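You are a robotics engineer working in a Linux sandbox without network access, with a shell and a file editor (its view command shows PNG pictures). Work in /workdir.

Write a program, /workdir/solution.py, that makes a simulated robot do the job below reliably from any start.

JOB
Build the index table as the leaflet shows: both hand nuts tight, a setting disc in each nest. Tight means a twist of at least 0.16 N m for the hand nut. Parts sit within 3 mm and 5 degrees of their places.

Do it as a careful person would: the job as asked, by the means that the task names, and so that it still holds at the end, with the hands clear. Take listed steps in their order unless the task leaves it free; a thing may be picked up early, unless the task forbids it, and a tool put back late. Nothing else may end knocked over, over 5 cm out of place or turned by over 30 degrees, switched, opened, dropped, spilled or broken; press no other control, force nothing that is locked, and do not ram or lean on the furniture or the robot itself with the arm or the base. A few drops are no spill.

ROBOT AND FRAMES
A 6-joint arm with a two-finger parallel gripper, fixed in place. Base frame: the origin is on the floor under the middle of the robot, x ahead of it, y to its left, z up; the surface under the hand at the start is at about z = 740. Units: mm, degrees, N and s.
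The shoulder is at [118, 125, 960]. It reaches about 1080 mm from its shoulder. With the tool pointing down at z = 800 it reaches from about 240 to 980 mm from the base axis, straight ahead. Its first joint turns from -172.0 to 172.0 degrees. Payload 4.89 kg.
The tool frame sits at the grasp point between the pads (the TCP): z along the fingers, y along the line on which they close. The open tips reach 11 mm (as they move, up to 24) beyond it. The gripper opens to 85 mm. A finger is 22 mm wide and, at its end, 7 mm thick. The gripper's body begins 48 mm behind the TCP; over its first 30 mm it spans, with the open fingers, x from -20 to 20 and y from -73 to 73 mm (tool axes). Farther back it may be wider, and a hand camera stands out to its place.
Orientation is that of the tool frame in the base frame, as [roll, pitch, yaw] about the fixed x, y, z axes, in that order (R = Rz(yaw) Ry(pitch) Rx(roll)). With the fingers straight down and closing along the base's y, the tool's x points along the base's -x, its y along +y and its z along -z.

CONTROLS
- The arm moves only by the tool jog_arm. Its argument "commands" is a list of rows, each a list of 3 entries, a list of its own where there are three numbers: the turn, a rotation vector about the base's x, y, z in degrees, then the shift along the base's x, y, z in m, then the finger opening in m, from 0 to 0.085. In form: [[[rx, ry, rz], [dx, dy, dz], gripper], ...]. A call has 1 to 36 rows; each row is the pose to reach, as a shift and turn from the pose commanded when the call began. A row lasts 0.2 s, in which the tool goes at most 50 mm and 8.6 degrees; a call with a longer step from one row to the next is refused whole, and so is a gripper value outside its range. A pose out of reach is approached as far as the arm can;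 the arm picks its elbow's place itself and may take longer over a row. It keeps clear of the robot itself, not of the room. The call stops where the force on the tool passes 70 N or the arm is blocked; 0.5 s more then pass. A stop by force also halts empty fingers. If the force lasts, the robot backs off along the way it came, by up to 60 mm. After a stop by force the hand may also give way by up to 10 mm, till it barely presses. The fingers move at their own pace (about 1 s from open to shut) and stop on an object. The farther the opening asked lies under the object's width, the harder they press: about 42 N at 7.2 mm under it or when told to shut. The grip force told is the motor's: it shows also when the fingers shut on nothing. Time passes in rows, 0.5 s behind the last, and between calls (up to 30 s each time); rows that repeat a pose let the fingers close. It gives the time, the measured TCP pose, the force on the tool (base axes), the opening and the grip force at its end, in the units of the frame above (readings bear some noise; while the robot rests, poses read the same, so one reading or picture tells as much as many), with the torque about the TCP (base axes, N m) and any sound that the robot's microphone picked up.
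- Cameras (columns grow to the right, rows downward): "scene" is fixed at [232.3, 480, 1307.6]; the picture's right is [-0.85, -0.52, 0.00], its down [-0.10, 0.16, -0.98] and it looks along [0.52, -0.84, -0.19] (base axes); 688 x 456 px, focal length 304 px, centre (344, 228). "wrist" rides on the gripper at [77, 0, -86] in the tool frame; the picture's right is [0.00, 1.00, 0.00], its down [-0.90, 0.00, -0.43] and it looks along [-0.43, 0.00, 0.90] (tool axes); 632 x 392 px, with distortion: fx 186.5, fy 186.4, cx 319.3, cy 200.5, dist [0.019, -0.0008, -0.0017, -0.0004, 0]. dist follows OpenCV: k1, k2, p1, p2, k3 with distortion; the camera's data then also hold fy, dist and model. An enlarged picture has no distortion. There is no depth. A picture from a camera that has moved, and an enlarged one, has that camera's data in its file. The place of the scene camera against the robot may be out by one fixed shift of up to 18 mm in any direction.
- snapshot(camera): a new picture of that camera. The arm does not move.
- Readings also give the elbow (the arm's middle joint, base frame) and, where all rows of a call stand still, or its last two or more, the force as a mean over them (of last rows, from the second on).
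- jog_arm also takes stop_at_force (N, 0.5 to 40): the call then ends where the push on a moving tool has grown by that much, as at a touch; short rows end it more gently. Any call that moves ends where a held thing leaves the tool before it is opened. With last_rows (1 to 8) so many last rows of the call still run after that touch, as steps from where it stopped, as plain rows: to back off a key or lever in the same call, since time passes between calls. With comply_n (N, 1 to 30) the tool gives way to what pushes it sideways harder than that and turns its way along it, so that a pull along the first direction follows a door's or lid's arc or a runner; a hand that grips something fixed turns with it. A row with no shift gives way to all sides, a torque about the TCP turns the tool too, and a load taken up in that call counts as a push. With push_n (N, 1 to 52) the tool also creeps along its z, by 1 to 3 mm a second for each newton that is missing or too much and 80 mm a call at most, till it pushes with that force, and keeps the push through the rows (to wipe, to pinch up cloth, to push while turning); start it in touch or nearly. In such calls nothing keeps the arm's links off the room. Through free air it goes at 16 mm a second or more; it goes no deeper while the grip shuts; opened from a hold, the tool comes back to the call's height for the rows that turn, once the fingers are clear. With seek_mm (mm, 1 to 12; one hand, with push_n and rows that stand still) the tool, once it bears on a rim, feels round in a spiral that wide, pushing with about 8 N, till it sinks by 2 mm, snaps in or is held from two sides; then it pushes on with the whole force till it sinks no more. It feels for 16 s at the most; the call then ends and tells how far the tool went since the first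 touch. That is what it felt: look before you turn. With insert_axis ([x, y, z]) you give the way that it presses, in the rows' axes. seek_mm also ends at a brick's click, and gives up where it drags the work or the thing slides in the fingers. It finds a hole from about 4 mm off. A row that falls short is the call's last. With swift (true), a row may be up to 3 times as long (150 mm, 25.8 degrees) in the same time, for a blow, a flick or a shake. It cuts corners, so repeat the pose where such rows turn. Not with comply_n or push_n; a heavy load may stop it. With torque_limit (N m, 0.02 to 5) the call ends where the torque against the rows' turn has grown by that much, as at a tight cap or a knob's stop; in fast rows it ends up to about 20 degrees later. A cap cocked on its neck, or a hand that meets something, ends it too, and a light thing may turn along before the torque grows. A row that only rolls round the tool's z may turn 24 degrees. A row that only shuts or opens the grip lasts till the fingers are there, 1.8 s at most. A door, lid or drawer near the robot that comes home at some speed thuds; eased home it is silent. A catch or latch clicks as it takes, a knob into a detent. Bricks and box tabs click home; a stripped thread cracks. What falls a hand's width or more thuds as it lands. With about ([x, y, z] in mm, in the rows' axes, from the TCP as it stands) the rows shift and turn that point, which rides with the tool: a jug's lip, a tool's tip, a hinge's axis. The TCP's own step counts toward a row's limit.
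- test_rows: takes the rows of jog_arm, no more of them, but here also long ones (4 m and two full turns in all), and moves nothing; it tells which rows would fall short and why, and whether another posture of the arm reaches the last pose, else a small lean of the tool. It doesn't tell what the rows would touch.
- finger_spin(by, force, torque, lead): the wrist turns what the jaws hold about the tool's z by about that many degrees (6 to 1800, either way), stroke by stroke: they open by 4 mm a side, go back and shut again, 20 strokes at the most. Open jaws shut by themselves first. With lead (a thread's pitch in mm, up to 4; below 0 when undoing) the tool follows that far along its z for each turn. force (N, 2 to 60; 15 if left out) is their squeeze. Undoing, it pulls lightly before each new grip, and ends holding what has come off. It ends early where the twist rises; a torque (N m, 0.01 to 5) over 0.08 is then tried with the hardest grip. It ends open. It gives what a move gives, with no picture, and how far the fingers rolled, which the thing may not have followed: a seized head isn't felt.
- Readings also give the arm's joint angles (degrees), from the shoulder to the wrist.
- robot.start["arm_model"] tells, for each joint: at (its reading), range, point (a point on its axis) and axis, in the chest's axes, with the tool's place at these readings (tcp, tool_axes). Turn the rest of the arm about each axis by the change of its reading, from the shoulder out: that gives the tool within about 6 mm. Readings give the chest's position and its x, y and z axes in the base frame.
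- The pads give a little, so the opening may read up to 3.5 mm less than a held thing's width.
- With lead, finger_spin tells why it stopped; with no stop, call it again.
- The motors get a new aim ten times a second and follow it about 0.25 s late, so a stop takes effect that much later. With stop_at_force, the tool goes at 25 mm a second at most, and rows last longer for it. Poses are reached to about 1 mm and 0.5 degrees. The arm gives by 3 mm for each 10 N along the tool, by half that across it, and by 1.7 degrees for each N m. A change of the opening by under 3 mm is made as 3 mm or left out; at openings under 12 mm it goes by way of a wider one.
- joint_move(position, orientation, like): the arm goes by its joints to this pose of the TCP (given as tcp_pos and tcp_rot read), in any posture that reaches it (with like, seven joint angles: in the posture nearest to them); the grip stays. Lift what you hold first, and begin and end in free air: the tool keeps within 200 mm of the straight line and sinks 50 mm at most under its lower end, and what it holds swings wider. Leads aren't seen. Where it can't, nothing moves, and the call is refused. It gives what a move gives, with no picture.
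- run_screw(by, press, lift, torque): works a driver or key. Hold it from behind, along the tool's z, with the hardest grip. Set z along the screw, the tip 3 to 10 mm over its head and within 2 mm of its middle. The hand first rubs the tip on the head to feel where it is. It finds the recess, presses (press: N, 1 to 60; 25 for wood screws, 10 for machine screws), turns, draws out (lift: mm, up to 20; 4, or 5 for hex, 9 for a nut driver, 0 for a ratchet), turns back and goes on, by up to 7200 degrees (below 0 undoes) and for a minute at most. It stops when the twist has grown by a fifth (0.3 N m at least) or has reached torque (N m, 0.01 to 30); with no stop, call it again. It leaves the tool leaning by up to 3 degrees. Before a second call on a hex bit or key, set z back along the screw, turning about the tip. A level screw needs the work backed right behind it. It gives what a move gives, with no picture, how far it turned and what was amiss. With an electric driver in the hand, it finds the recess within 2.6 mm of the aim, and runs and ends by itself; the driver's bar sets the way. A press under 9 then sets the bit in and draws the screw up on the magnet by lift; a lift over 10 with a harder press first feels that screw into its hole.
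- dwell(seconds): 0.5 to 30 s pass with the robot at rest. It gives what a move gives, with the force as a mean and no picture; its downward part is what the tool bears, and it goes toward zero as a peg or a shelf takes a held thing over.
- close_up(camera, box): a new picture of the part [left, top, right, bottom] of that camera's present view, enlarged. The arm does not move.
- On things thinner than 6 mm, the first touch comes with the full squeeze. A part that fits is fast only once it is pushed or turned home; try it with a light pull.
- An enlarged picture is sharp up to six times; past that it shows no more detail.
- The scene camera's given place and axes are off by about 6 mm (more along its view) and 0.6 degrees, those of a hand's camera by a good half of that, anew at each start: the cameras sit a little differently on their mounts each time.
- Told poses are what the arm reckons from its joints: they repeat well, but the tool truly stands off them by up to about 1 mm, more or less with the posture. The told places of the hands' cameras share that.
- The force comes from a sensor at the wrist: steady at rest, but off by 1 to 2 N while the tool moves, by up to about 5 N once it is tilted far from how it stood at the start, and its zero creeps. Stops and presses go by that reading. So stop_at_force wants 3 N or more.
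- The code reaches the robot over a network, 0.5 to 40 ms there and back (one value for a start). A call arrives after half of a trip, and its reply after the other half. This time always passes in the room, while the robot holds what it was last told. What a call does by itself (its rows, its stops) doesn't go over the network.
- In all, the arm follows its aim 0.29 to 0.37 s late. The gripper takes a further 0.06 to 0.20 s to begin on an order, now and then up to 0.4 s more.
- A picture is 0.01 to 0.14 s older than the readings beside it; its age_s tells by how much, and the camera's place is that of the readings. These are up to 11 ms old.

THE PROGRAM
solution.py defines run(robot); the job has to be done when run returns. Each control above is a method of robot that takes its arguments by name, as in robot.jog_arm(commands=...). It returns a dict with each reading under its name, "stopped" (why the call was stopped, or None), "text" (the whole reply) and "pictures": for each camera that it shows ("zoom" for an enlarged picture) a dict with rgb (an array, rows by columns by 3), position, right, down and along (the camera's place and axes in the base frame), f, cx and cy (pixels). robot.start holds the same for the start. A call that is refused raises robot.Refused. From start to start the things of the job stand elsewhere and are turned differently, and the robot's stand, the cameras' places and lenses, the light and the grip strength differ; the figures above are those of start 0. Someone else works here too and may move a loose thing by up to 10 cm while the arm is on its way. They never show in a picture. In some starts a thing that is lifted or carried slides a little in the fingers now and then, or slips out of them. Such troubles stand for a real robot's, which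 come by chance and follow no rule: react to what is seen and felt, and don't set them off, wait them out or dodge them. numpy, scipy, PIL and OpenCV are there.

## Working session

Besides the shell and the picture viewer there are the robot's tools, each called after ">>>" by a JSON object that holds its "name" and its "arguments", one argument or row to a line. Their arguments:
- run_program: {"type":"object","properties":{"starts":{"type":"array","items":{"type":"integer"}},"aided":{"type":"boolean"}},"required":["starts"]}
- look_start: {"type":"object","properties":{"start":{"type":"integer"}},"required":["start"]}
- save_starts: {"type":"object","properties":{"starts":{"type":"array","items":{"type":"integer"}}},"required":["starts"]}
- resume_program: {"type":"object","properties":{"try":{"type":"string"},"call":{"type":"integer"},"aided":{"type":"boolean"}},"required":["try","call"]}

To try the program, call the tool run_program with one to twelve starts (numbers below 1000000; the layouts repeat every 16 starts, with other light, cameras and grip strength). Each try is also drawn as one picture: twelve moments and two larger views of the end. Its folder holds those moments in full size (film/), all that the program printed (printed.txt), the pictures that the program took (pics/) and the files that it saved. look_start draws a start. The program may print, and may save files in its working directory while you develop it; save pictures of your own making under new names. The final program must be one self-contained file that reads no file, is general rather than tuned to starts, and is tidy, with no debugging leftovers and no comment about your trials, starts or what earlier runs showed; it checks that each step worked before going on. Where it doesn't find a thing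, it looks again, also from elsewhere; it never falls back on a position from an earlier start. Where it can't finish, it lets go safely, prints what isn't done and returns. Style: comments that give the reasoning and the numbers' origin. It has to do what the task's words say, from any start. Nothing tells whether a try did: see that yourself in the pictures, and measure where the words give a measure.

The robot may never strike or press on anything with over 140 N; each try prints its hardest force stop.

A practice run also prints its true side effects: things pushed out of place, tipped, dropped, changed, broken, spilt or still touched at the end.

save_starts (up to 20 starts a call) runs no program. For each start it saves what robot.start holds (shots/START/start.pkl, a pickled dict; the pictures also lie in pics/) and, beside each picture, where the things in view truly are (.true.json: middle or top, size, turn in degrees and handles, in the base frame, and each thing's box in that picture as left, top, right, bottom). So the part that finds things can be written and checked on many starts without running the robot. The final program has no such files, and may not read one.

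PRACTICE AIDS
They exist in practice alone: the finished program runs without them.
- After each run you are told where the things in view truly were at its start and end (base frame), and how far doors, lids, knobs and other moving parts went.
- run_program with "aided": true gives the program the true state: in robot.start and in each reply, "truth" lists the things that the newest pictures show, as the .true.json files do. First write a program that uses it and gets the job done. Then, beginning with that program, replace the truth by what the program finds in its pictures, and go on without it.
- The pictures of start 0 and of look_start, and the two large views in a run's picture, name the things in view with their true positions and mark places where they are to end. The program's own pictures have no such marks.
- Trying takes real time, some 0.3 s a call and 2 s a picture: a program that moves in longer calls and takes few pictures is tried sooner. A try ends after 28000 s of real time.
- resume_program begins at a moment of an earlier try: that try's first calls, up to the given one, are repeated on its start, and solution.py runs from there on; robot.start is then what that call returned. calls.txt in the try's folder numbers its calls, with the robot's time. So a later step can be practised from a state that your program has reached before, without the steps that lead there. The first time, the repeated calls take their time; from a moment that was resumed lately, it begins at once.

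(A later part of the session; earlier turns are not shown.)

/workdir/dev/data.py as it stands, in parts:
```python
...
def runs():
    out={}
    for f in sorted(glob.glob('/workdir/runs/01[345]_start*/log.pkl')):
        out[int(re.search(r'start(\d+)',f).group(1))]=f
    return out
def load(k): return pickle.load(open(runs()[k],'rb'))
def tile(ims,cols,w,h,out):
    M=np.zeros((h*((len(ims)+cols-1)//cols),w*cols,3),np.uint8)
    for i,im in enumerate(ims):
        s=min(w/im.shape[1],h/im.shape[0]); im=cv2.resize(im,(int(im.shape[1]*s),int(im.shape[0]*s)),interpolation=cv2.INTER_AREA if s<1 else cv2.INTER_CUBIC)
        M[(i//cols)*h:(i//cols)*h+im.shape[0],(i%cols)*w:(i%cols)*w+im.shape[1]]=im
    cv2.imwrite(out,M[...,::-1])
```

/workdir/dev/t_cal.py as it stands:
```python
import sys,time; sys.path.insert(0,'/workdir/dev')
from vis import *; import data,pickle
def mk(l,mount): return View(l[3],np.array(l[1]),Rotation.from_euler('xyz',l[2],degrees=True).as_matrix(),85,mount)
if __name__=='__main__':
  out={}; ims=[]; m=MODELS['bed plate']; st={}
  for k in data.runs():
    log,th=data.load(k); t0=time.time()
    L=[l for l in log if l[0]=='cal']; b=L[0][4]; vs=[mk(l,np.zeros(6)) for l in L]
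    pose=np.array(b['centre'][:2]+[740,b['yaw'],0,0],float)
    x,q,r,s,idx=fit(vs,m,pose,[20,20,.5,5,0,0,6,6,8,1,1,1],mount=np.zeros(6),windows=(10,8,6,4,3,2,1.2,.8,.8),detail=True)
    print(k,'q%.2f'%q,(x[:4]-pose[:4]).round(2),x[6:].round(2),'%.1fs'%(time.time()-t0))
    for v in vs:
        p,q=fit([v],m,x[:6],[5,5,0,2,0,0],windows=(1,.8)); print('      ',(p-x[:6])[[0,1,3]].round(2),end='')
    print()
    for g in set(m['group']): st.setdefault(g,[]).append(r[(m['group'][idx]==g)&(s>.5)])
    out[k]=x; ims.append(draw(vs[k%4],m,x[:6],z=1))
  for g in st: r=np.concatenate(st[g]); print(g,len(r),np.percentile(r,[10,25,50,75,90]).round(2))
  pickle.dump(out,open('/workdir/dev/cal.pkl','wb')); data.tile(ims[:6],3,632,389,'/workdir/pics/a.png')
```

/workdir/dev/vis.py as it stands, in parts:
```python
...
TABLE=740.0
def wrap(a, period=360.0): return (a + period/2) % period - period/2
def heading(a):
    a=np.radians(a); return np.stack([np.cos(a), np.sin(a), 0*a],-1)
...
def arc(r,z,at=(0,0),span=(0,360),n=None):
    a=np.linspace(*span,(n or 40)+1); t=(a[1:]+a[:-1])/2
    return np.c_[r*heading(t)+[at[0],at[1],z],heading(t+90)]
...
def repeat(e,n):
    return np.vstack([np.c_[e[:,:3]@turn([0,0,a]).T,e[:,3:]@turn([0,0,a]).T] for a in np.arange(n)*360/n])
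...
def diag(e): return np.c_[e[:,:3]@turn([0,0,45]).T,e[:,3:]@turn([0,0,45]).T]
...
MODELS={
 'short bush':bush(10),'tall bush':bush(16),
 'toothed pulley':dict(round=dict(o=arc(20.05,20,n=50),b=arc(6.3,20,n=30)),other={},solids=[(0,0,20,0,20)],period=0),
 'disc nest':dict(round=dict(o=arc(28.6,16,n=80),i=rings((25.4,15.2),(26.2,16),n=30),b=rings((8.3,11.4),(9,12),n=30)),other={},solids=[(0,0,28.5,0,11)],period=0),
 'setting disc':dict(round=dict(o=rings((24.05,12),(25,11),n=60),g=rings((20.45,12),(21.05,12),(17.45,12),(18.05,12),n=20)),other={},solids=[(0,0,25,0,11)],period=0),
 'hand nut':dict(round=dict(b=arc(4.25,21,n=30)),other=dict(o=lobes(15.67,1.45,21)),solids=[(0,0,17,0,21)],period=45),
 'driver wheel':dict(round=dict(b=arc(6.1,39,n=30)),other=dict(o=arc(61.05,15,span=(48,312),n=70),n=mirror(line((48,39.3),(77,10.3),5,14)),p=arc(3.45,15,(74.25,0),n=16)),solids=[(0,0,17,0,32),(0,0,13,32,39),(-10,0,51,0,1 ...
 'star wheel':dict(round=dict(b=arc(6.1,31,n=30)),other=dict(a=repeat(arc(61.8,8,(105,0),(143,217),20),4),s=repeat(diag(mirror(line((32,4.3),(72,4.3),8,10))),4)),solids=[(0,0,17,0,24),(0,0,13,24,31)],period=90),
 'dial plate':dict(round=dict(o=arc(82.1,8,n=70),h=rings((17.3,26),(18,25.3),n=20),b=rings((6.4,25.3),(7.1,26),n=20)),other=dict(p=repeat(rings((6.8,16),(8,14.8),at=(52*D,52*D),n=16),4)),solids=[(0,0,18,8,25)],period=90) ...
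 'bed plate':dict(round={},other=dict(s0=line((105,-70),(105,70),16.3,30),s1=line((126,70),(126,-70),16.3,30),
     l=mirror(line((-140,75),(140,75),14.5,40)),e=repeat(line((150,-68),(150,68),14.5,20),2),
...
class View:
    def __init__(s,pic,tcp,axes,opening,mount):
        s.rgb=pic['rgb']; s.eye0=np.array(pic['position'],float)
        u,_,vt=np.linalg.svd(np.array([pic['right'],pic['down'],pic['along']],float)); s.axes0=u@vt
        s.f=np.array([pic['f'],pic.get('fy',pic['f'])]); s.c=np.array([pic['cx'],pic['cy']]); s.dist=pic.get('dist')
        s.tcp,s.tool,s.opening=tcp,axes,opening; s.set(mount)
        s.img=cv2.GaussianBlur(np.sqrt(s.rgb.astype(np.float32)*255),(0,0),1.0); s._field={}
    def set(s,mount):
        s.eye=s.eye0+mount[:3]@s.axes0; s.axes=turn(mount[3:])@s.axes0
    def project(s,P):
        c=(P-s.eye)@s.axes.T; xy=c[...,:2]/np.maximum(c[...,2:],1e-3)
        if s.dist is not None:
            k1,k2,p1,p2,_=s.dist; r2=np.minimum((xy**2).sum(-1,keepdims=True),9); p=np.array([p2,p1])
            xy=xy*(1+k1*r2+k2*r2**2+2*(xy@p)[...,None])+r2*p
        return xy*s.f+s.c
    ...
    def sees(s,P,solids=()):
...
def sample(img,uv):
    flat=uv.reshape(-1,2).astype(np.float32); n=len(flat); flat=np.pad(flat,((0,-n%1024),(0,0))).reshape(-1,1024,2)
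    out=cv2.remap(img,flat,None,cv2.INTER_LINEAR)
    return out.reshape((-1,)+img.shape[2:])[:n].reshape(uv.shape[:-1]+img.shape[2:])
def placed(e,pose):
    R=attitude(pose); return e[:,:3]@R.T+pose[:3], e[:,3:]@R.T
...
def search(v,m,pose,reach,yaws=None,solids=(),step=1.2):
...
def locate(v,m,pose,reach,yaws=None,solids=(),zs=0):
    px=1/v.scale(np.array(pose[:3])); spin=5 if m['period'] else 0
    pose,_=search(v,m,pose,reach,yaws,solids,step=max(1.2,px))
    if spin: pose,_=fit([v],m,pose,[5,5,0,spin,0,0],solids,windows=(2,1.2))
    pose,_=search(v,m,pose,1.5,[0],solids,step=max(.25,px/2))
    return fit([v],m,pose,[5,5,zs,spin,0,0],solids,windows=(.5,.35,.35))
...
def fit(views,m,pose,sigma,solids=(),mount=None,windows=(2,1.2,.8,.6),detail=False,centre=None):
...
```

View /workdir/pics/b.png

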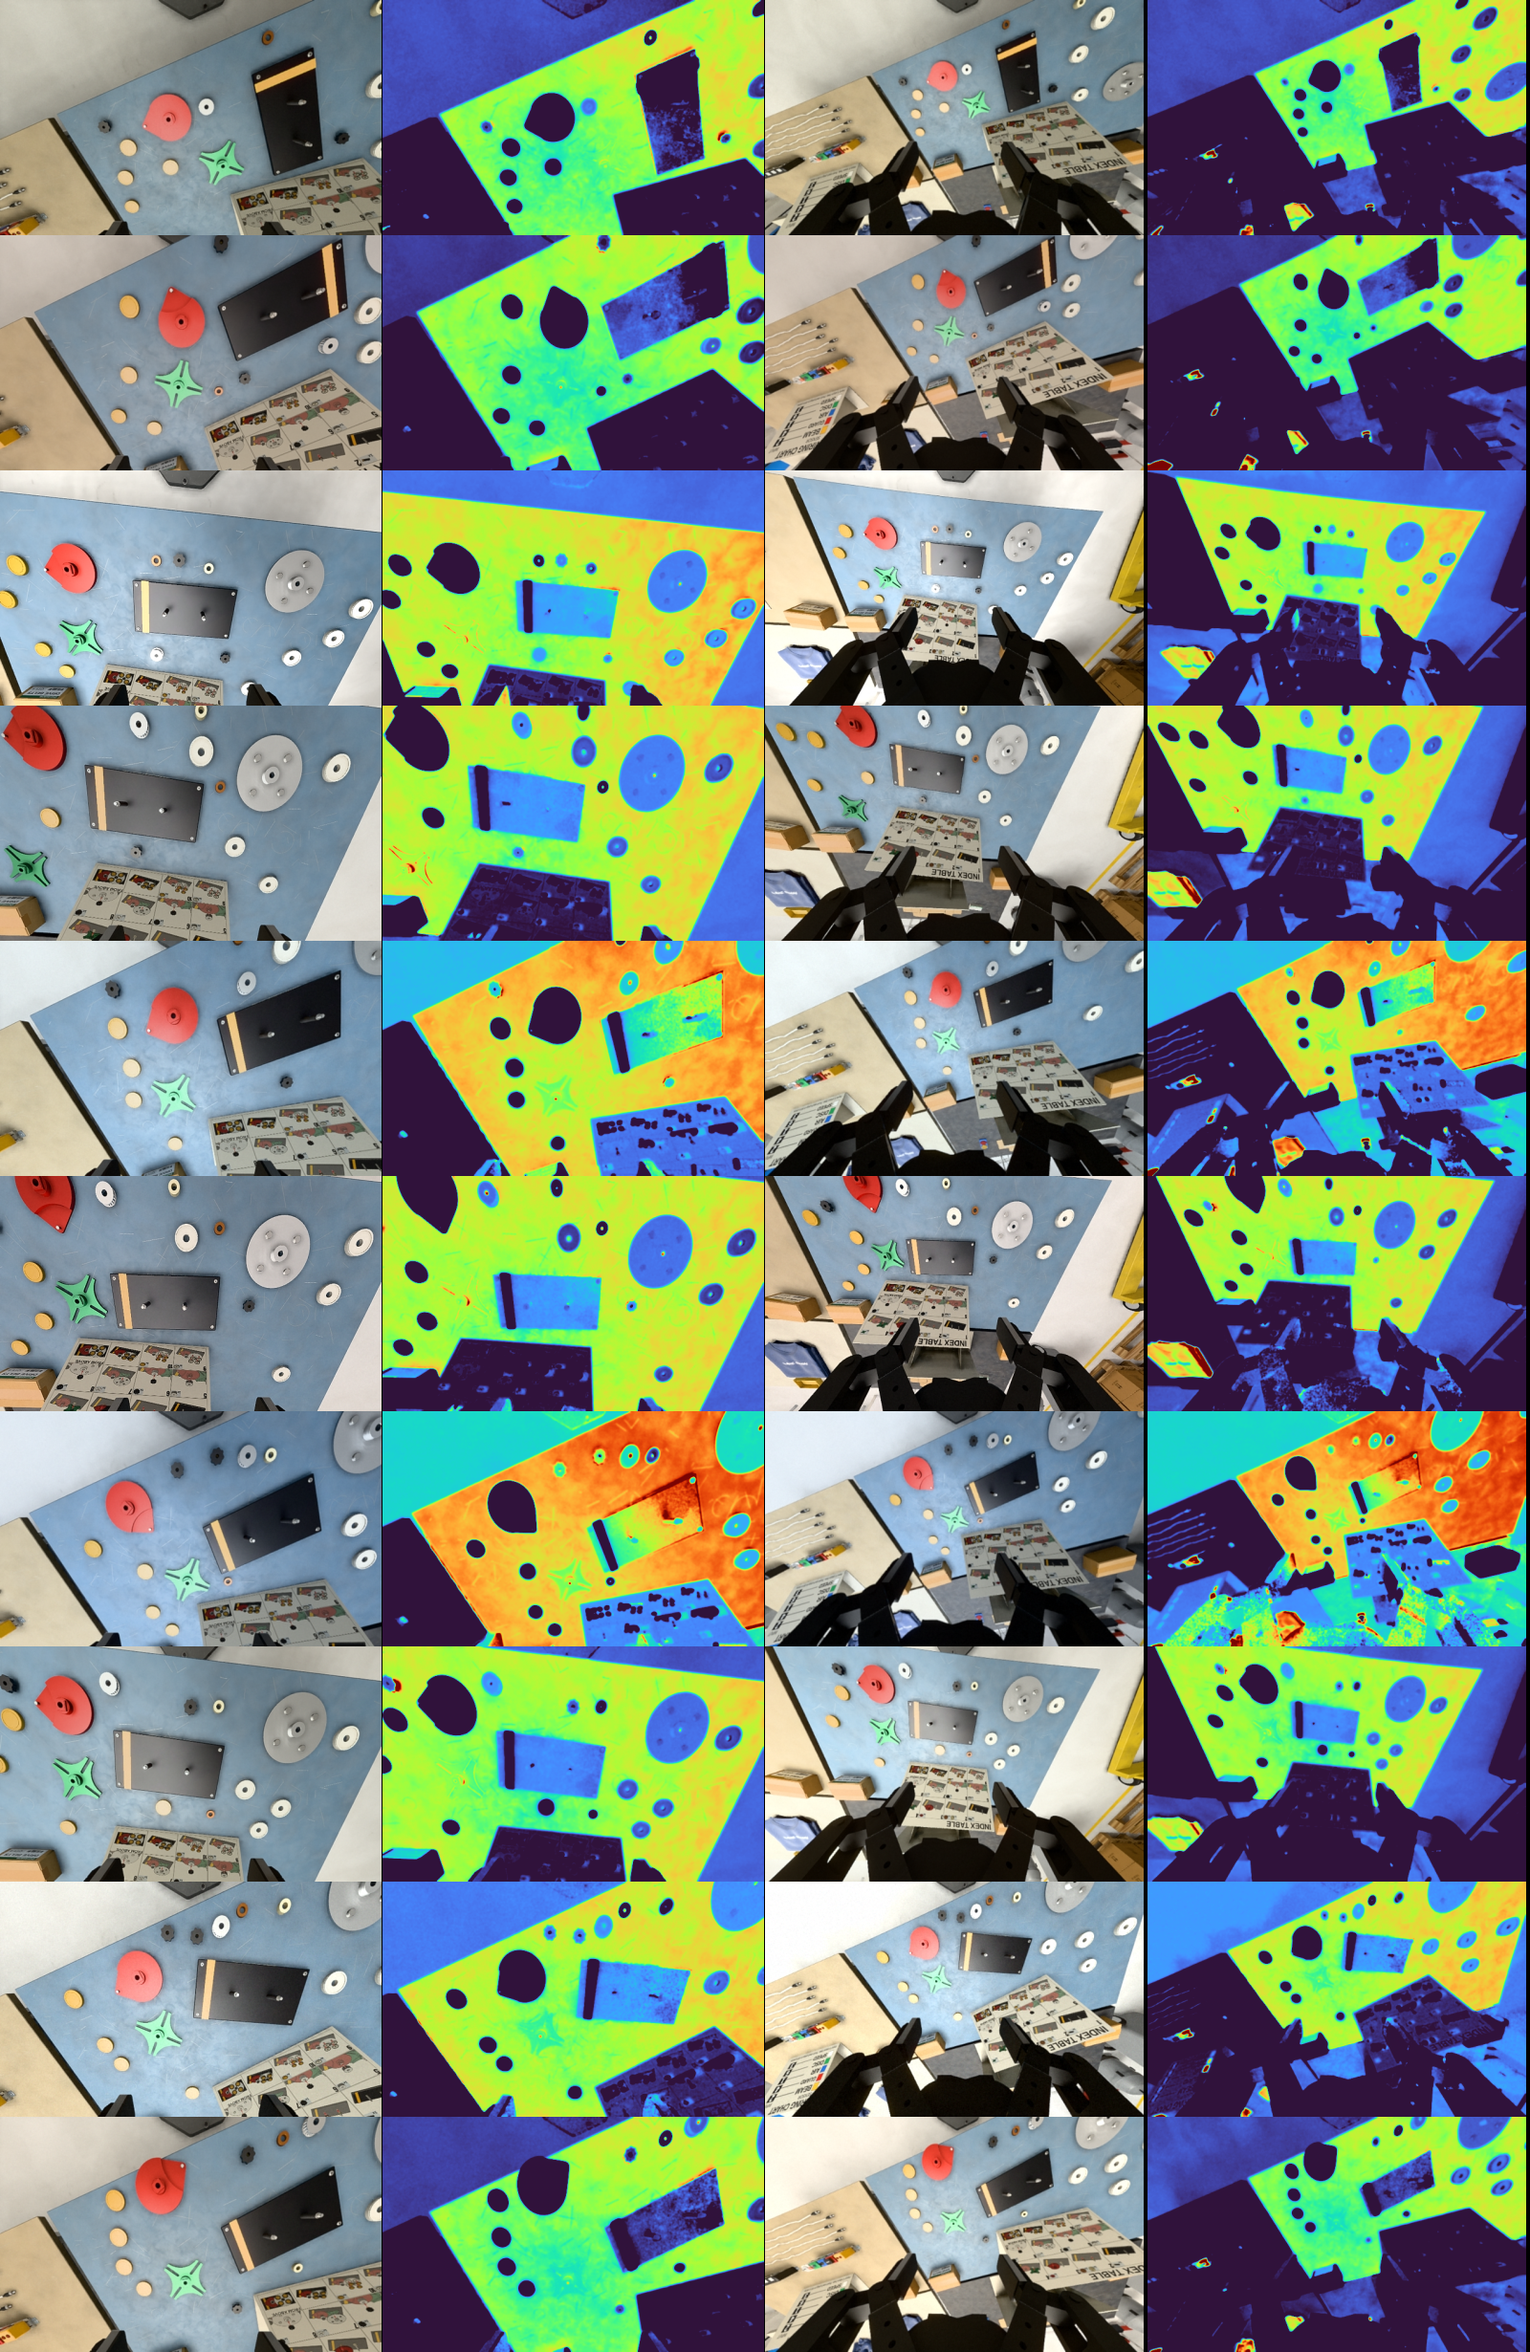

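```bash
cd /workdir; cat >> dev/vis.py <<'E'
CELL=2.5; SPAN=1200
_g=np.arange(-SPAN,SPAN,CELL,dtype=np.float32)
PLANE=np.stack(np.meshgrid(_g,_g,[np.float32(TABLE)],indexing='ij'),-1)[:,:,0]
def tint(rgb):
    r,g,b=np.moveaxis(np.float32(rgb),-1,0); s=r+g+b+20
    return np.stack([(b-r)/s,(2*g-r-b)/s,s],-1)
def table_tint(v):
    t=tint(cv2.blur(v.rgb,(3,3))).reshape(-1,3); t=t[(t[:,2]>170)&(np.abs(t[:,1])<.08)]
    return np.median(t[t[:,0]>np.percentile(t[:,0],92)-.04],0)
def top_view(v,z=0):
    P=PLANE+np.float32([0,0,z]); near=v.sees(P[::8,::8]); near=cv2.dilate(np.uint8(near),np.ones((3,3))).repeat(8,0).repeat(8,1)>0
    seen=near.copy(); seen[near]=v.sees(P[near]); t=np.zeros(P.shape,np.float32)
    t[seen]=tint(sample(cv2.GaussianBlur(v.rgb,(0,0),.7),v.project(P[seen])))-table_tint(v)*[1,1,0]; t[...,2]/=table_tint(v)[2]
    return t,seen
def bare(t,seen):
    m=np.uint8(seen&(t[...,0]>-.065)&(np.abs(t[...,1])<.07)&(t[...,2]>.5))
    n,lab,st,_=cv2.connectedComponentsWithStats(m,connectivity=4)
    return (st[:,4]*CELL**2>3000)[lab]&(m>0)
def find_bed(v):
    t,seen=top_view(v,16); m=MODELS['bed plate']; best=(None,0)
    n,lab,st,_=cv2.connectedComponentsWithStats(np.uint8(seen&(t[...,0]<-.22)&(t[...,2]>.7)))
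    for k in np.flatnonzero((st[:,4]*CELL**2>2000)&(st[:,4]*CELL**2<5000)):
        c,size,a=cv2.minAreaRect(PLANE[lab==k][:,:2].copy())
        if min(size)>32 or not 130<max(size)<170: continue
        a+=90*(size[0]>size[1])
        for yaw in (a,a+180):
            p,_=search(v,m,[*(np.array([*c,TABLE])-115.5*heading(yaw)),yaw,0,0],6,[-2,-1,0,1,2],step=2)
            p,q=fit([v],m,p,[10,10,10,3,0,0],windows=(5,3,2,2))
            if q>best[1]: best=(p,q)
    return best
FACE={'short bush':(10,10),'tall bush':(10,16),'toothed pulley':(13,20),'disc nest':(16,12),'setting disc':(12,12),'hand nut':(9,21),'driver wheel':(45,15),'star wheel':(22,8),'dial plate':(70,8)}
RAD={'short bush':13,'tall bush':13,'toothed pulley':20,'disc nest':28.5,'setting disc':25,'hand nut':17,'driver wheel':61,'star wheel':30,'dial plate':82}
def blobs(v):
    t,seen=top_view(v,8); d=cv2.distanceTransform(np.uint8(~bare(t,seen)),cv2.DIST_L2,5)*CELL; s=cv2.GaussianBlur(d,(0,0),.7)
    pk=(s==cv2.dilate(s,np.ones((9,9))))&(d>8)&(d<100)&seen
    out=[]
    for i,j in sorted(np.argwhere(pk).tolist(),key=lambda ij:-d[ij[0],ij[1]]):
        if all(np.linalg.norm(PLANE[i,j]-p)>r for p,r in out): out.append((PLANE[i,j].astype(float),float(d[i,j])))
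    return out
def face(v,name,pose):
    P,_=placed(arc(*FACE[name]),pose); ok=v.sees(P)
    return tint(np.median(sample(v.rgb,v.project(P[ok] if ok.any() else P)),0))
E
cat > dev/t_surv.py <<'E'
import sys,time; sys.path.insert(0,'/workdir/dev')
from vis import *; import data,pickle
from t_cal import mk
cal=pickle.load(open('/workdir/dev/cal.pkl','rb'))
np.set_printoptions(precision=2,suppress=True,linewidth=150)
rows=[]; miss=0
for k in data.runs():
    log,th=data.load(k); t0=time.time()
    tr=[(t['name'],np.array(t['centre'][:2]+[740.0])-(11.3*heading(t['yaw']) if t['name']=='driver wheel' else 0)) for t in th]
    o=[]
    for l in log:
        if l[0]!='survey': continue
        p,q=find_bed(mk(l,np.zeros(6))); o.append('%.2f %s'%(q,None if p is None else np.r_[p[:3]-cal[k][:3],wrap(p[3]-cal[k][3])].round()))
        v=mk(l,cal[k][6:]); tt=table_tint(v)
        for c,r in blobs(v):
            for n in RAD:
                if not RAD[n]*.7-2<r<RAD[n]*1.25+7: continue
                p,q=locate(v,MODELS[n],np.r_[c,0,0,0],8+RAD[n]/6)
                f=face(v,n,p); d=[(np.linalg.norm(p[:2]-c2[:2]),n2) for n2,c2 in tr]; dd,n2=min(d)
                rows.append((k,n,n2 if dd<12 else '-',dd,r,q,f[0]-tt[0],f[1]-tt[1],f[2]/tt[2],*p[:2]))
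    print(k,o,'%.1fs'%(time.time()-t0))
pickle.dump(rows,open('/workdir/dev/rows.pkl','wb'))
for n in RAD:
    a=np.array([r[3:9] for r in rows if r[1]==n==r[2]]); print(n,len(a)); print('   ',np.percentile(a,[0,10,50,90,100],axis=0).T.round(2).tolist())
    w=sorted([r for r in rows if r[1]==n!=r[2]],key=lambda r:-r[5])
    seen=set()
    for r in w:
        if r[2] not in seen and r[5]>.3: seen.add(r[2]); print('      wrong',r[0],r[2],np.array(r[4:]))
E
python3 dev/t_surv.py
```

```text
1 ['0.00 None', '0.76 [4. 3. 5. 0.]', '0.79 [1. 4. 8. 0.]', '0.72 [-2.  2.  3.  0.]'] 6.5s
3 ['0.00 None', '0.83 [ 8. -2.  1. -0.]', '0.87 [ 6.  2.  1. -0.]', '0.00 None'] 6.6sTraceback (most recent call last):
  File "/workdir/dev/t_surv.py", line 18, in <module>
    p,q=locate(v,MODELS[n],np.r_[c,0,0,0],8+RAD[n]/6)
        ~~~~~~^^^^^^^^^^^^^^^^^^^^^^^^^^^^^^^^^^^^^^^
  File "/workdir/dev/vis.py", line 116, in locate
    pose,_=search(v,m,pose,reach,yaws,solids,step=max(1.2,px))
           ~~~~~~^^^^^^^^^^^^^^^^^^^^^^^^^^^^^^^^^^^^^^^^^^^^^
  File "/workdir/dev/vis.py", line 101, in search
    g=grid(reach,step); sc=match(v,m['edges'][:m['nround']],pose,g,step,solids); spots=[]
                           ~~~~~^^^^^^^^^^^^^^^^^^^^^^^^^^^^^^^^^^^^^^^^^^^^^^^
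  File "/workdir/dev/vis.py", line 93, in match
    f=sample(v.field(max(1,step*v.scale(pose[:3]))),v.project(P[ok]+shifts[:,None]))
  File "/workdir/dev/vis.py", line 82, in sample
    out=cv2.remap(img,flat,None,cv2.INTER_LINEAR)
cv2.error: OpenCV(4.12.0) /io/opencv/modules/imgproc/src/imgwarp.cpp:1703: error: (-215:Assertion failed) !_map1.empty() in function 'remap'
```

```bash
cd /workdir; sed -i 's/((0,-n%1024),(0,0))/((0,1024-n%1024),(0,0))/' dev/vis.py; python3 dev/t_surv.py
```

```text
1 ['0.00 None', '0.76 [4. 3. 5. 0.]', '0.79 [1. 4. 8. 0.]', '0.72 [-2.  2.  3.  0.]'] 6.6s
3 ['0.00 None', '0.83 [ 8. -2.  1. -0.]', '0.87 [ 6.  2.  1. -0.]', '0.00 None'] 6.7s
0 ['0.86 [ 1.  2. -1. -0.]', '0.55 [ -15. -738.  -10.  -87.]', '0.86 [-3.  2. -8.  0.]', '0.00 None'] 5.9s
12 ['0.00 None', '0.92 [-4.  2.  8. -0.]', '0.88 [-3.  4.  3. -0.]', '0.82 [-0.  6.  4. -0.]'] 6.9s
2 ['0.79 [-1.  2. 12.  0.]', '0.86 [0. 4. 7. 0.]', '0.90 [-2.  4.  7. -0.]', '0.88 [-6. -2. -2. -0.]'] 6.8s
4 ['0.68 [ 3. -2.  0. -0.]', '0.88 [ 3. -1.  1.  0.]', '0.00 None', '0.84 [  9.  -2. -10.   0.]'] 7.0s
5 ['0.74 [-2.  1.  7.  0.]', '0.86 [-0.  0.  4.  0.]', '0.86 [-1.  1.  8. -0.]', '0.00 None'] 6.7s
6 ['0.00 None', '0.00 None', '0.00 None', '0.79 [-2.  4.  0. -0.]'] 8.3s
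7 ['0.87 [ 6.  4. -6. -0.]', '0.00 None', '0.00 None', '0.00 None'] 8.1s
8 ['0.79 [2. 0. 9. 0.]', '0.82 [4. 4. 2. 0.]', '0.00 None', '0.00 None'] 6.9s
short bush 27
    [[0.15, 0.68, 1.3, 2.15, 2.84], [13.48, 14.0, 14.48, 15.0, 15.98], [0.65, 0.76, 0.9, 0.95, 0.96], [-0.5, -0.48, -0.37, -0.22, -0.17], [-0.05, -0.05, -0.03, -0.01, -0.0], [0.52, 0.59, 0.96, 1.31, 1.44]]
      wrong 0 tall bush [  14.      0.88   -0.14    0.03    1.53  526.7  -366.5 ]
      wrong 0 - [   10.       0.56    -0.07    -0.01     0.83   469.5  -1068.82]
      wrong 4 toothed pulley [  20.98    0.37   -0.09   -0.01    1.36  243.14 -450.04]
tall bush 19
    [[0.29, 0.41, 1.11, 2.34, 3.08], [13.48, 14.0, 14.48, 15.0, 15.0], [0.7, 0.71, 0.75, 0.85, 0.89], [-0.17, -0.16, -0.14, -0.11, -0.1], [0.02, 0.02, 0.03, 0.04, 0.04], [1.37, 1.41, 1.46, 1.58, 1.69]]
      wrong 7 short bush [  14.      0.93   -0.38   -0.03    0.96  324.06 -399.51]
      wrong 0 - [   12.49     0.59    -0.05    -0.       0.58   479.82 -1040.86]
      wrong 4 toothed pulley [  20.98    0.33   -0.09   -0.01    1.36  240.37 -452.28]
toothed pulley 24
    [[0.1, 0.45, 1.22, 2.04, 2.53], [19.49, 19.98, 20.0, 21.0, 21.97], [0.54, 0.66, 0.83, 0.95, 0.96], [-0.12, -0.1, -0.09, -0.08, -0.07], [-0.03, -0.01, -0.01, -0.0, 0.01], [1.08, 1.21, 1.48, 1.71, 1.74]]
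      wrong 0 tall bush [  14.      0.54   -0.1    -0.      1.16  522.01 -371.37]
      wrong 5 disc nest [  29.96    0.51   -0.12    0.01    1.61  776.78 -124.52]
      wrong 1 short bush [  14.48    0.5    -0.16   -0.02    0.89  385.38 -383.52]
      wrong 0 - [   12.49     0.48    -0.06    -0.       0.5    475.38 -1038.54]
      wrong 6 hand nut [  15.98    0.45   -0.05   -0.03    0.37  125.36 -657.91]
      wrong 6 setting disc [  26.49    0.34   -0.34    0.06    1.12  161.03 -723.37]
disc nest 86
    [[0.11, 0.51, 1.32, 2.31, 3.33], [27.46, 28.73, 29.47, 29.96, 30.96], [0.44, 0.48, 0.57, 0.65, 0.76], [-0.13, -0.12, -0.11, -0.08, -0.07], [-0.02, -0.01, 0.0, 0.01, 0.01], [1.41, 1.46, 1.53, 1.65, 1.75]]
      wrong 0 toothed pulley [  20.49    0.39   -0.08   -0.01    1.11  613.42 -656.33]
      wrong 12 setting disc [  27.46    0.39   -0.23    0.02    1.27  145.89 -937.07]
      wrong 12 star wheel [  37.95    0.32   -0.      0.33    0.69  297.4  -918.65]
setting disc 102
    [[0.36, 0.63, 1.42, 2.67, 7.1], [26.48, 26.49, 27.46, 27.94, 28.97], [0.38, 0.52, 0.57, 0.6, 0.63], [-0.41, -0.34, -0.2, -0.16, -0.14], [-0.01, 0.0, 0.02, 0.08, 0.14], [1.04, 1.16, 1.3, 1.47, 1.59]]
      wrong 7 toothed pulley [  20.98    0.47   -0.09   -0.01    1.48  290.74 -447.58]
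      wrong 1 - [   23.48     0.38    -0.07     0.02     0.57   390.64 -1183.46]
      wrong 7 star wheel [  34.96    0.35    0.06    0.62    0.31  247.93 -763.69]
hand nut 28
    [[0.25, 0.53, 1.29, 1.87, 3.24], [12.5, 13.48, 14.48, 15.98, 15.99], [0.56, 0.65, 0.79, 0.9, 0.94], [-0.11, -0.11, -0.1, -0.09, -0.06], [-0.02, -0.01, -0.01, -0.0, -0.0], [0.35, 0.4, 0.62, 0.88, 1.2]]
      wrong 4 - [  16.48    0.97   -0.08   -0.03    0.41  664.37 -335.77]
      wrong 12 short bush [  14.      0.51   -0.47   -0.02    0.62  508.19 -335.85]
      wrong 4 tall bush [  14.      0.42   -0.16    0.03    1.55  335.34 -327.03]
driver wheel 30
    [[0.2, 0.51, 0.97, 2.56, 3.01], [61.92, 62.38, 62.91, 63.91, 66.97], [0.7, 0.78, 0.9, 0.96, 0.98], [-0.63, -0.6, -0.52, -0.32, -0.26], [-0.46, -0.43, -0.39, -0.23, -0.16], [0.59, 0.65, 0.8, 1.04, 1.21]]
      wrong 12 - [  45.98    0.41   -0.02    0.06    1.1   298.27 -935.75]
star wheel 16
    [[0.5, 0.65, 1.45, 2.36, 2.47], [34.96, 36.45, 40.47, 43.97, 44.48], [0.77, 0.78, 0.85, 0.95, 0.97], [-0.07, -0.04, -0.01, 0.01, 0.01], [0.17, 0.2, 0.32, 0.35, 0.36], [0.71, 0.75, 0.93, 1.24, 1.42]]
dial plate 19
    [[0.07, 0.25, 0.63, 1.6, 2.17], [78.4, 79.19, 80.39, 80.39, 81.89], [0.42, 0.47, 0.63, 0.69, 0.72], [-0.11, -0.1, -0.1, -0.08, -0.07], [-0.02, -0.01, -0.01, 0.0, 0.01], [1.0, 1.04, 1.38, 1.67, 1.71]]
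      wrong 4 driver wheel [  65.42    0.35   -0.38   -0.24    0.56  130.87 -555.43]
```

```bash
cd /workdir; mkdir -p src; cat > src/a_shapes.py <<'E'
"""Builds the index table as its leaflet shows.

The wrist camera does all the looking.  Each part is a set of 3-D edges that is fitted to enlarged
pictures; the bed plate, seen from several sides, also calibrates the camera's mount.  Parts are
lowered under a force stop, and each step is checked by depth and by a picture.

Units are mm, degrees, N and N m, in the base frame.  A thing's pose is the vector
[x, y, z of the middle of its foot, yaw, tilt about x, tilt about y].
"""
from collections import namedtuple
from dataclasses import dataclass

import cv2
import numpy as np
from scipy.spatial.transform import Rotation

UP = np.array([0.0, 0.0, 1.0])
ROUGH_TABLE_Z = 740.0      # from the task; the calibration measures it


class Setback(Exception):
    """A step went wrong in a way that looking again and repeating it may put right."""


class GiveUp(Exception):
    """A step can't be done."""


# ---------------------------------------------------------------------------- geometry

def wrap(angle, period=360.0):
    return (angle + period / 2) % period - period / 2


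def heading(angle):
    a = np.radians(angle)
    return np.stack([np.cos(a), np.sin(a), 0 * a], -1)


def bearing(p):
    return np.degrees(np.arctan2(p[..., 1], p[..., 0]))


def turn(vector):
    return Rotation.from_rotvec(vector, degrees=True).as_matrix()


def turn_of(matrix):
    return Rotation.from_matrix(matrix).as_rotvec(degrees=True)


def attitude(pose):
    return turn([pose[4], pose[5], 0]) @ turn(pose[3] * UP)


def level(position, yaw=0.0):
    return np.r_[position, yaw, 0.0, 0.0]


def apart(a, b):
    """Horizontal distance."""
    return np.linalg.norm(a[..., :2] - b[..., :2], axis=-1)


def grid(reach, step):
    g = np.arange(-round(reach / step), round(reach / step) + 1) * step
    return np.stack(np.meshgrid(g, g, [0.0]), -1).reshape(-1, 3)


def fingertip(opening):
    """How far the tips lie beyond the TCP: they swing on 57 mm links, from 11 mm (open) to 24 (shut)."""
    return 11 + (np.sqrt(57.15 ** 2 - (opening / 2 - 5.3) ** 2) - 43.3) * 13 / 13.6


# ---------------------------------------------------------------------------- the parts
# Sizes were measured in enlarged pictures.  An edge is a table of rows [point, tangent].  A chamfer
# is listed with both its edges, as the light decides which of the two shows.

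def chain(points):
    step = np.diff(points, axis=0)
    return np.c_[points[:-1] + step / 2, step / np.linalg.norm(step, axis=1, keepdims=True)]


def line(a, b, z, n):
    return chain(np.c_[np.linspace(a, b, n + 1), np.full(n + 1, z)])


def arc(radius, z, n, at=(0, 0), span=(0, 360)):
    a = span[0] + (np.arange(n) + 0.5) * (span[1] - span[0]) / n
    return np.c_[radius * heading(a) + [*at, z], heading(a + 90)]


def rings(n, *radius_z, at=(0, 0)):
    return np.vstack([arc(radius, z, n, at) for radius, z in radius_z])


def copies(edge, *angles):
    return np.vstack([(edge.reshape(-1, 3) @ turn(a * UP).T).reshape(-1, 6) for a in angles])


def mirrored(edge):
    return np.vstack([edge, edge * [1, -1, 1, 1, -1, 1]])


def knob_outline():
    a = np.linspace(0, 360, 97)
    return chain(heading(a) * (15.67 + 1.45 * np.cos(np.radians(8 * a)))[:, None] + 21 * UP)


@dataclass(eq=False)
class Kind:
    name: str
    centred: list           # edges that look the same at any yaw
    solids: list            # upright cylinders (x, y, radius, bottom, top) that hide or obstruct
    turning: list = ()      # edges that tell the yaw
    period: float = 0       # the turn after which it looks the same; 0 for a round part
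    count: int = 1
    width: float = 0        # what the gripper reads on it
    tips: float = 0         # height of the fingertips over its foot in the grip
    blob: tuple = (0, 0)    # range of the largest circle within its outline
    face: tuple = (0, 0)    # radius and height of a ring on which its colour is read
    colour: tuple = ()      # ranges of blueness, greenness and brightness against the table's

    def __post_init__(self):
        self.edges = np.vstack([*self.centred, *self.turning])
        self.n_centred = sum(len(e) for e in self.centred)
        self.radius = np.linalg.norm(self.edges[:, :2], axis=1).max()
        self.height = self.edges[:, 2].max()
        self.cloud = np.vstack([arc(r, top, int(r) + 4, (x, y))[:, :3] for x, y, radius, _, top in self.solids
                                for r in np.arange(radius, 0, -8)])


def bush(name, height, tips, width, colour):
    return Kind(name, [rings(40, (12.5, height), (13, height - 0.5)), rings(30, (7.15, height), (6.3, height - 0.85))],
                [(0, 0, 13, 0, height - 0.5)], width=width, tips=tips, blob=(9, 19), face=(10, height), colour=colour)


PALE = ((-0.17, -0.04), (-0.04, 0.03), (0.8, 9))
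CORNERS = (45, 135, 225, 315)
PEG_CIRCLE = 52.0
STAR_POST = np.array([-55.0, 0.0, 97.0])      # the tips of the posts; the bed's x points to its stripe
DRIVER_POST = np.array([50.0, 0.0, 92.0])
STRIPE_X = 115.5
BED_TOP = 16.0

TALL_BUSH = bush("tall bush", 16, 7, 25.7, ((-0.24, -0.07), (0.01, 0.09), (1.0, 9)))
SHORT_BUSH = bush("short bush", 10, 3, 24.7, ((-0.7, -0.17), (-0.12, 0.005), (0.3, 9)))
DRIVER = Kind("driver wheel", [arc(6.1, 39, 30)],
              [(0, 0, 17, 0, 32), (0, 0, 14, 32, 39), (0, 0, 61, 0, 15), (55, 0, 27, 0, 5), (74, 0, 3, 5, 15)],
              [arc(61.05, 15, 70, span=(48, 312)), mirrored(line((48, 39.3), (77, 10.3), 5, 14)),
               arc(3.45, 15, 16, (74.25, 0))],
              period=360, width=33.6, tips=18, blob=(54, 72), face=(24, 15), colour=((-1, -0.15), (-1, -0.09), (0.3, 9)))
STAR = Kind("star wheel", [arc(6.1, 31, 30)], [(0, 0, 17, 0, 24), (0, 0, 14, 24, 31), (0, 0, 74, 0, 8)],
            [copies(arc(61.8, 8, 20, (105, 0), (143, 217)), 0, 90, 180, 270),
             copies(mirrored(line((32, 4.3), (72, 4.3), 8, 10)), *CORNERS)],
            period=90, width=33.1, tips=11, blob=(22, 52), face=(22, 8), colour=((-0.15, 0.15), (0.09, 2), (0.2, 9)))
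PULLEY = Kind("toothed pulley", [arc(20.05, 20, 50), arc(6.3, 20, 30)], [(0, 0, 20, 0, 20)],
              width=40.1, tips=6, blob=(16, 25), face=(13, 20), colour=PALE)
NUT = Kind("hand nut", [arc(4.25, 21, 30)], [(0, 0, 17, 0, 21)], [knob_outline()], period=45, count=2,
           width=31.9, tips=9, blob=(9, 21), face=(9, 21), colour=((-0.15, 0.02), (-0.06, 0.03), (0, 1.3)))
DIAL = Kind("dial plate", [arc(82.1, 8, 70), rings(20, (17.3, 26), (18, 25.3), (6.4, 25.3), (7.1, 26))],
            [(0, 0, 18, 8, 25.5), (0, 0, 82, 0, 8), *[(*PEG_CIRCLE * heading(a)[:2], 7, 8, 15) for a in CORNERS]],
            [copies(rings(16, (6.8, 16), (8, 14.8), at=(PEG_CIRCLE, 0)), *CORNERS)],
            period=90, width=35.3, tips=11, blob=(70, 92), face=(70, 8), colour=PALE)
NEST = Kind("disc nest", [arc(28.6, 16, 80), rings(30, (25.4, 15.2), (26.2, 16), (8.3, 11.4), (9, 12))],
            [(0, 0, 28.5, 0, 11.5)], count=4, width=56.4, tips=3.5, blob=(24, 35), face=(16, 12), colour=PALE)
DISC = Kind("setting disc", [rings(60, (24.05, 12), (25, 11)), rings(20, *[(r, 12) for r in (21.05, 20.45, 18.05, 17.45)])],
            [(0, 0, 25, 0, 11.5)], count=4, width=49.7, tips=5.5, blob=(21, 32), face=(12, 12),
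            colour=((-0.7, -0.135), (-0.03, 0.25), (0.6, 9)))
PARTS = (TALL_BUSH, SHORT_BUSH, DRIVER, STAR, PULLEY, NUT, DIAL, NEST, DISC)

BED = Kind("bed plate", [],
           [(post[0], 0, radius, BED_TOP, post[2] - drop) for post in (STAR_POST, DRIVER_POST)
            for radius, drop in ((6, 14), (2.4, 0))],
           [line((105, -70), (105, 70), 16.3, 30), line((126, -70), (126, 70), 16.3, 30),
            mirrored(line((-140, 75), (140, 75), 14.5, 40)), copies(line((150, -68), (150, 68), 14.5, 20), 0, 180),
            arc(3.1, STAR_POST[2], 24, STAR_POST[:2]), arc(3.1, DRIVER_POST[2], 24, DRIVER_POST[:2])], period=360)
BED.cloud = np.vstack([BED.cloud, [p + BED_TOP * UP for p in grid(150, 7.5) if abs(p[1]) <= 75]])


@dataclass(eq=False)
class Thing:
    kind: Kind
    pose: np.ndarray

    def at(self, points):
        """Points of the thing's own frame in the base frame."""
        return points @ attitude(self.pose).T + self.pose[:3]

    def edges(self, rows=slice(None)):
        edges = self.kind.edges[rows]
        return self.at(edges[:, :3]), edges[:, 3:] @ attitude(self.pose).T

    def solids(self):
        return [(*self.at(np.array([x, y, top]))[:2], radius, bottom + self.pose[2], top + self.pose[2])
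                for x, y, radius, bottom, top in self.kind.solids]


E
cat > src/b_vision.py <<'E'
# ---------------------------------------------------------------------------- pictures

def sample(image, uv):
    """The image's values at any array of pixel positions (cv2.remap wants them in short rows)."""
    flat = uv.reshape(-1, 2).astype(np.float32)
    rows = np.pad(flat, ((0, 1024 - len(flat) % 1024), (0, 0))).reshape(-1, 1024, 2)
    values = cv2.remap(image, rows, None, cv2.INTER_LINEAR).reshape(-1, *image.shape[2:])
    return values[:len(flat)].reshape(uv.shape[:-1] + image.shape[2:])


def tint(rgb):
    """Blueness, greenness and brightness; the first two hardly depend on the exposure."""
    r, g, b = np.moveaxis(np.float32(rgb), -1, 0)
    total = r + g + b + 20
    return np.stack([(b - r) / total, (2 * g - r - b) / total, total], -1)


class View:
    """A wrist picture with the place of the camera and of the fingers."""

    def __init__(self, picture, tcp, tool, opening, mount):
        self.rgb = picture["rgb"]
        self.tcp, self.tool, self.opening = tcp, tool, opening
        self.told_eye = np.array(picture["position"], float)
        self.told_axes = Rotation.from_matrix([picture[k] for k in ("right", "down", "along")]).as_matrix()
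        self.focal = np.array([picture["f"], picture.get("fy", picture["f"])])
        self.centre = np.array([picture["cx"], picture["cy"]])
        self.distortion = picture.get("dist")
        # The root lifts the contrast of dark parts against their shadows.
        self.image = cv2.GaussianBlur(np.sqrt(np.float32(self.rgb) * 255), (0, 0), 1.0)
        self.fields = {}
        self.remount(mount)

    def remount(self, mount):
        """Corrects the told place of the camera by a shift and a turn in its own axes."""
        self.eye = self.told_eye + mount[:3] @ self.told_axes
        self.axes = turn(mount[3:]) @ self.told_axes

    def project(self, points):
        c = (points - self.eye) @ self.axes.T
        xy = c[..., :2] / np.maximum(c[..., 2:], 1e-3)
        if self.distortion is not None:
            k1, k2, p1, p2, _ = self.distortion
            r2 = np.minimum((xy ** 2).sum(-1, keepdims=True), 9)
            xy = xy * (1 + k1 * r2 + k2 * r2 ** 2 + 2 * (xy @ [p2, p1])[..., None]) + r2 * [p2, p1]
        return xy * self.focal + self.centre

    def scale(self, points):
        """Pixels per mm."""
        return self.focal[0] / np.maximum((points - self.eye) @ self.axes[2], 10)

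    def normals(self, points, tangents):
        t = self.project(points + 0.1 * tangents) - self.project(points)
        return t[:, ::-1] * [1, -1] / (np.linalg.norm(t, axis=1, keepdims=True) + 1e-9)

    def sees(self, points, solids=()):
        """Which points lie in the picture, hidden neither by one of the solids nor by the gripper."""
        uv = self.project(points)
        seen = ((uv > 3) & (uv < np.array(self.rgb.shape[1::-1]) - 4)).all(-1)
        ray = self.eye - points
        for x, y, radius, bottom, top in solids:
            enter, leave = (np.clip((z - points[..., 2]) / ray[..., 2], 0, 1) for z in (bottom, top - 0.5))
            off, flat = points[..., :2] - [x, y], ray[..., :2]
            nearest = np.clip(-(off * flat).sum(-1) / ((flat ** 2).sum(-1) + 1e-9), enter, leave)
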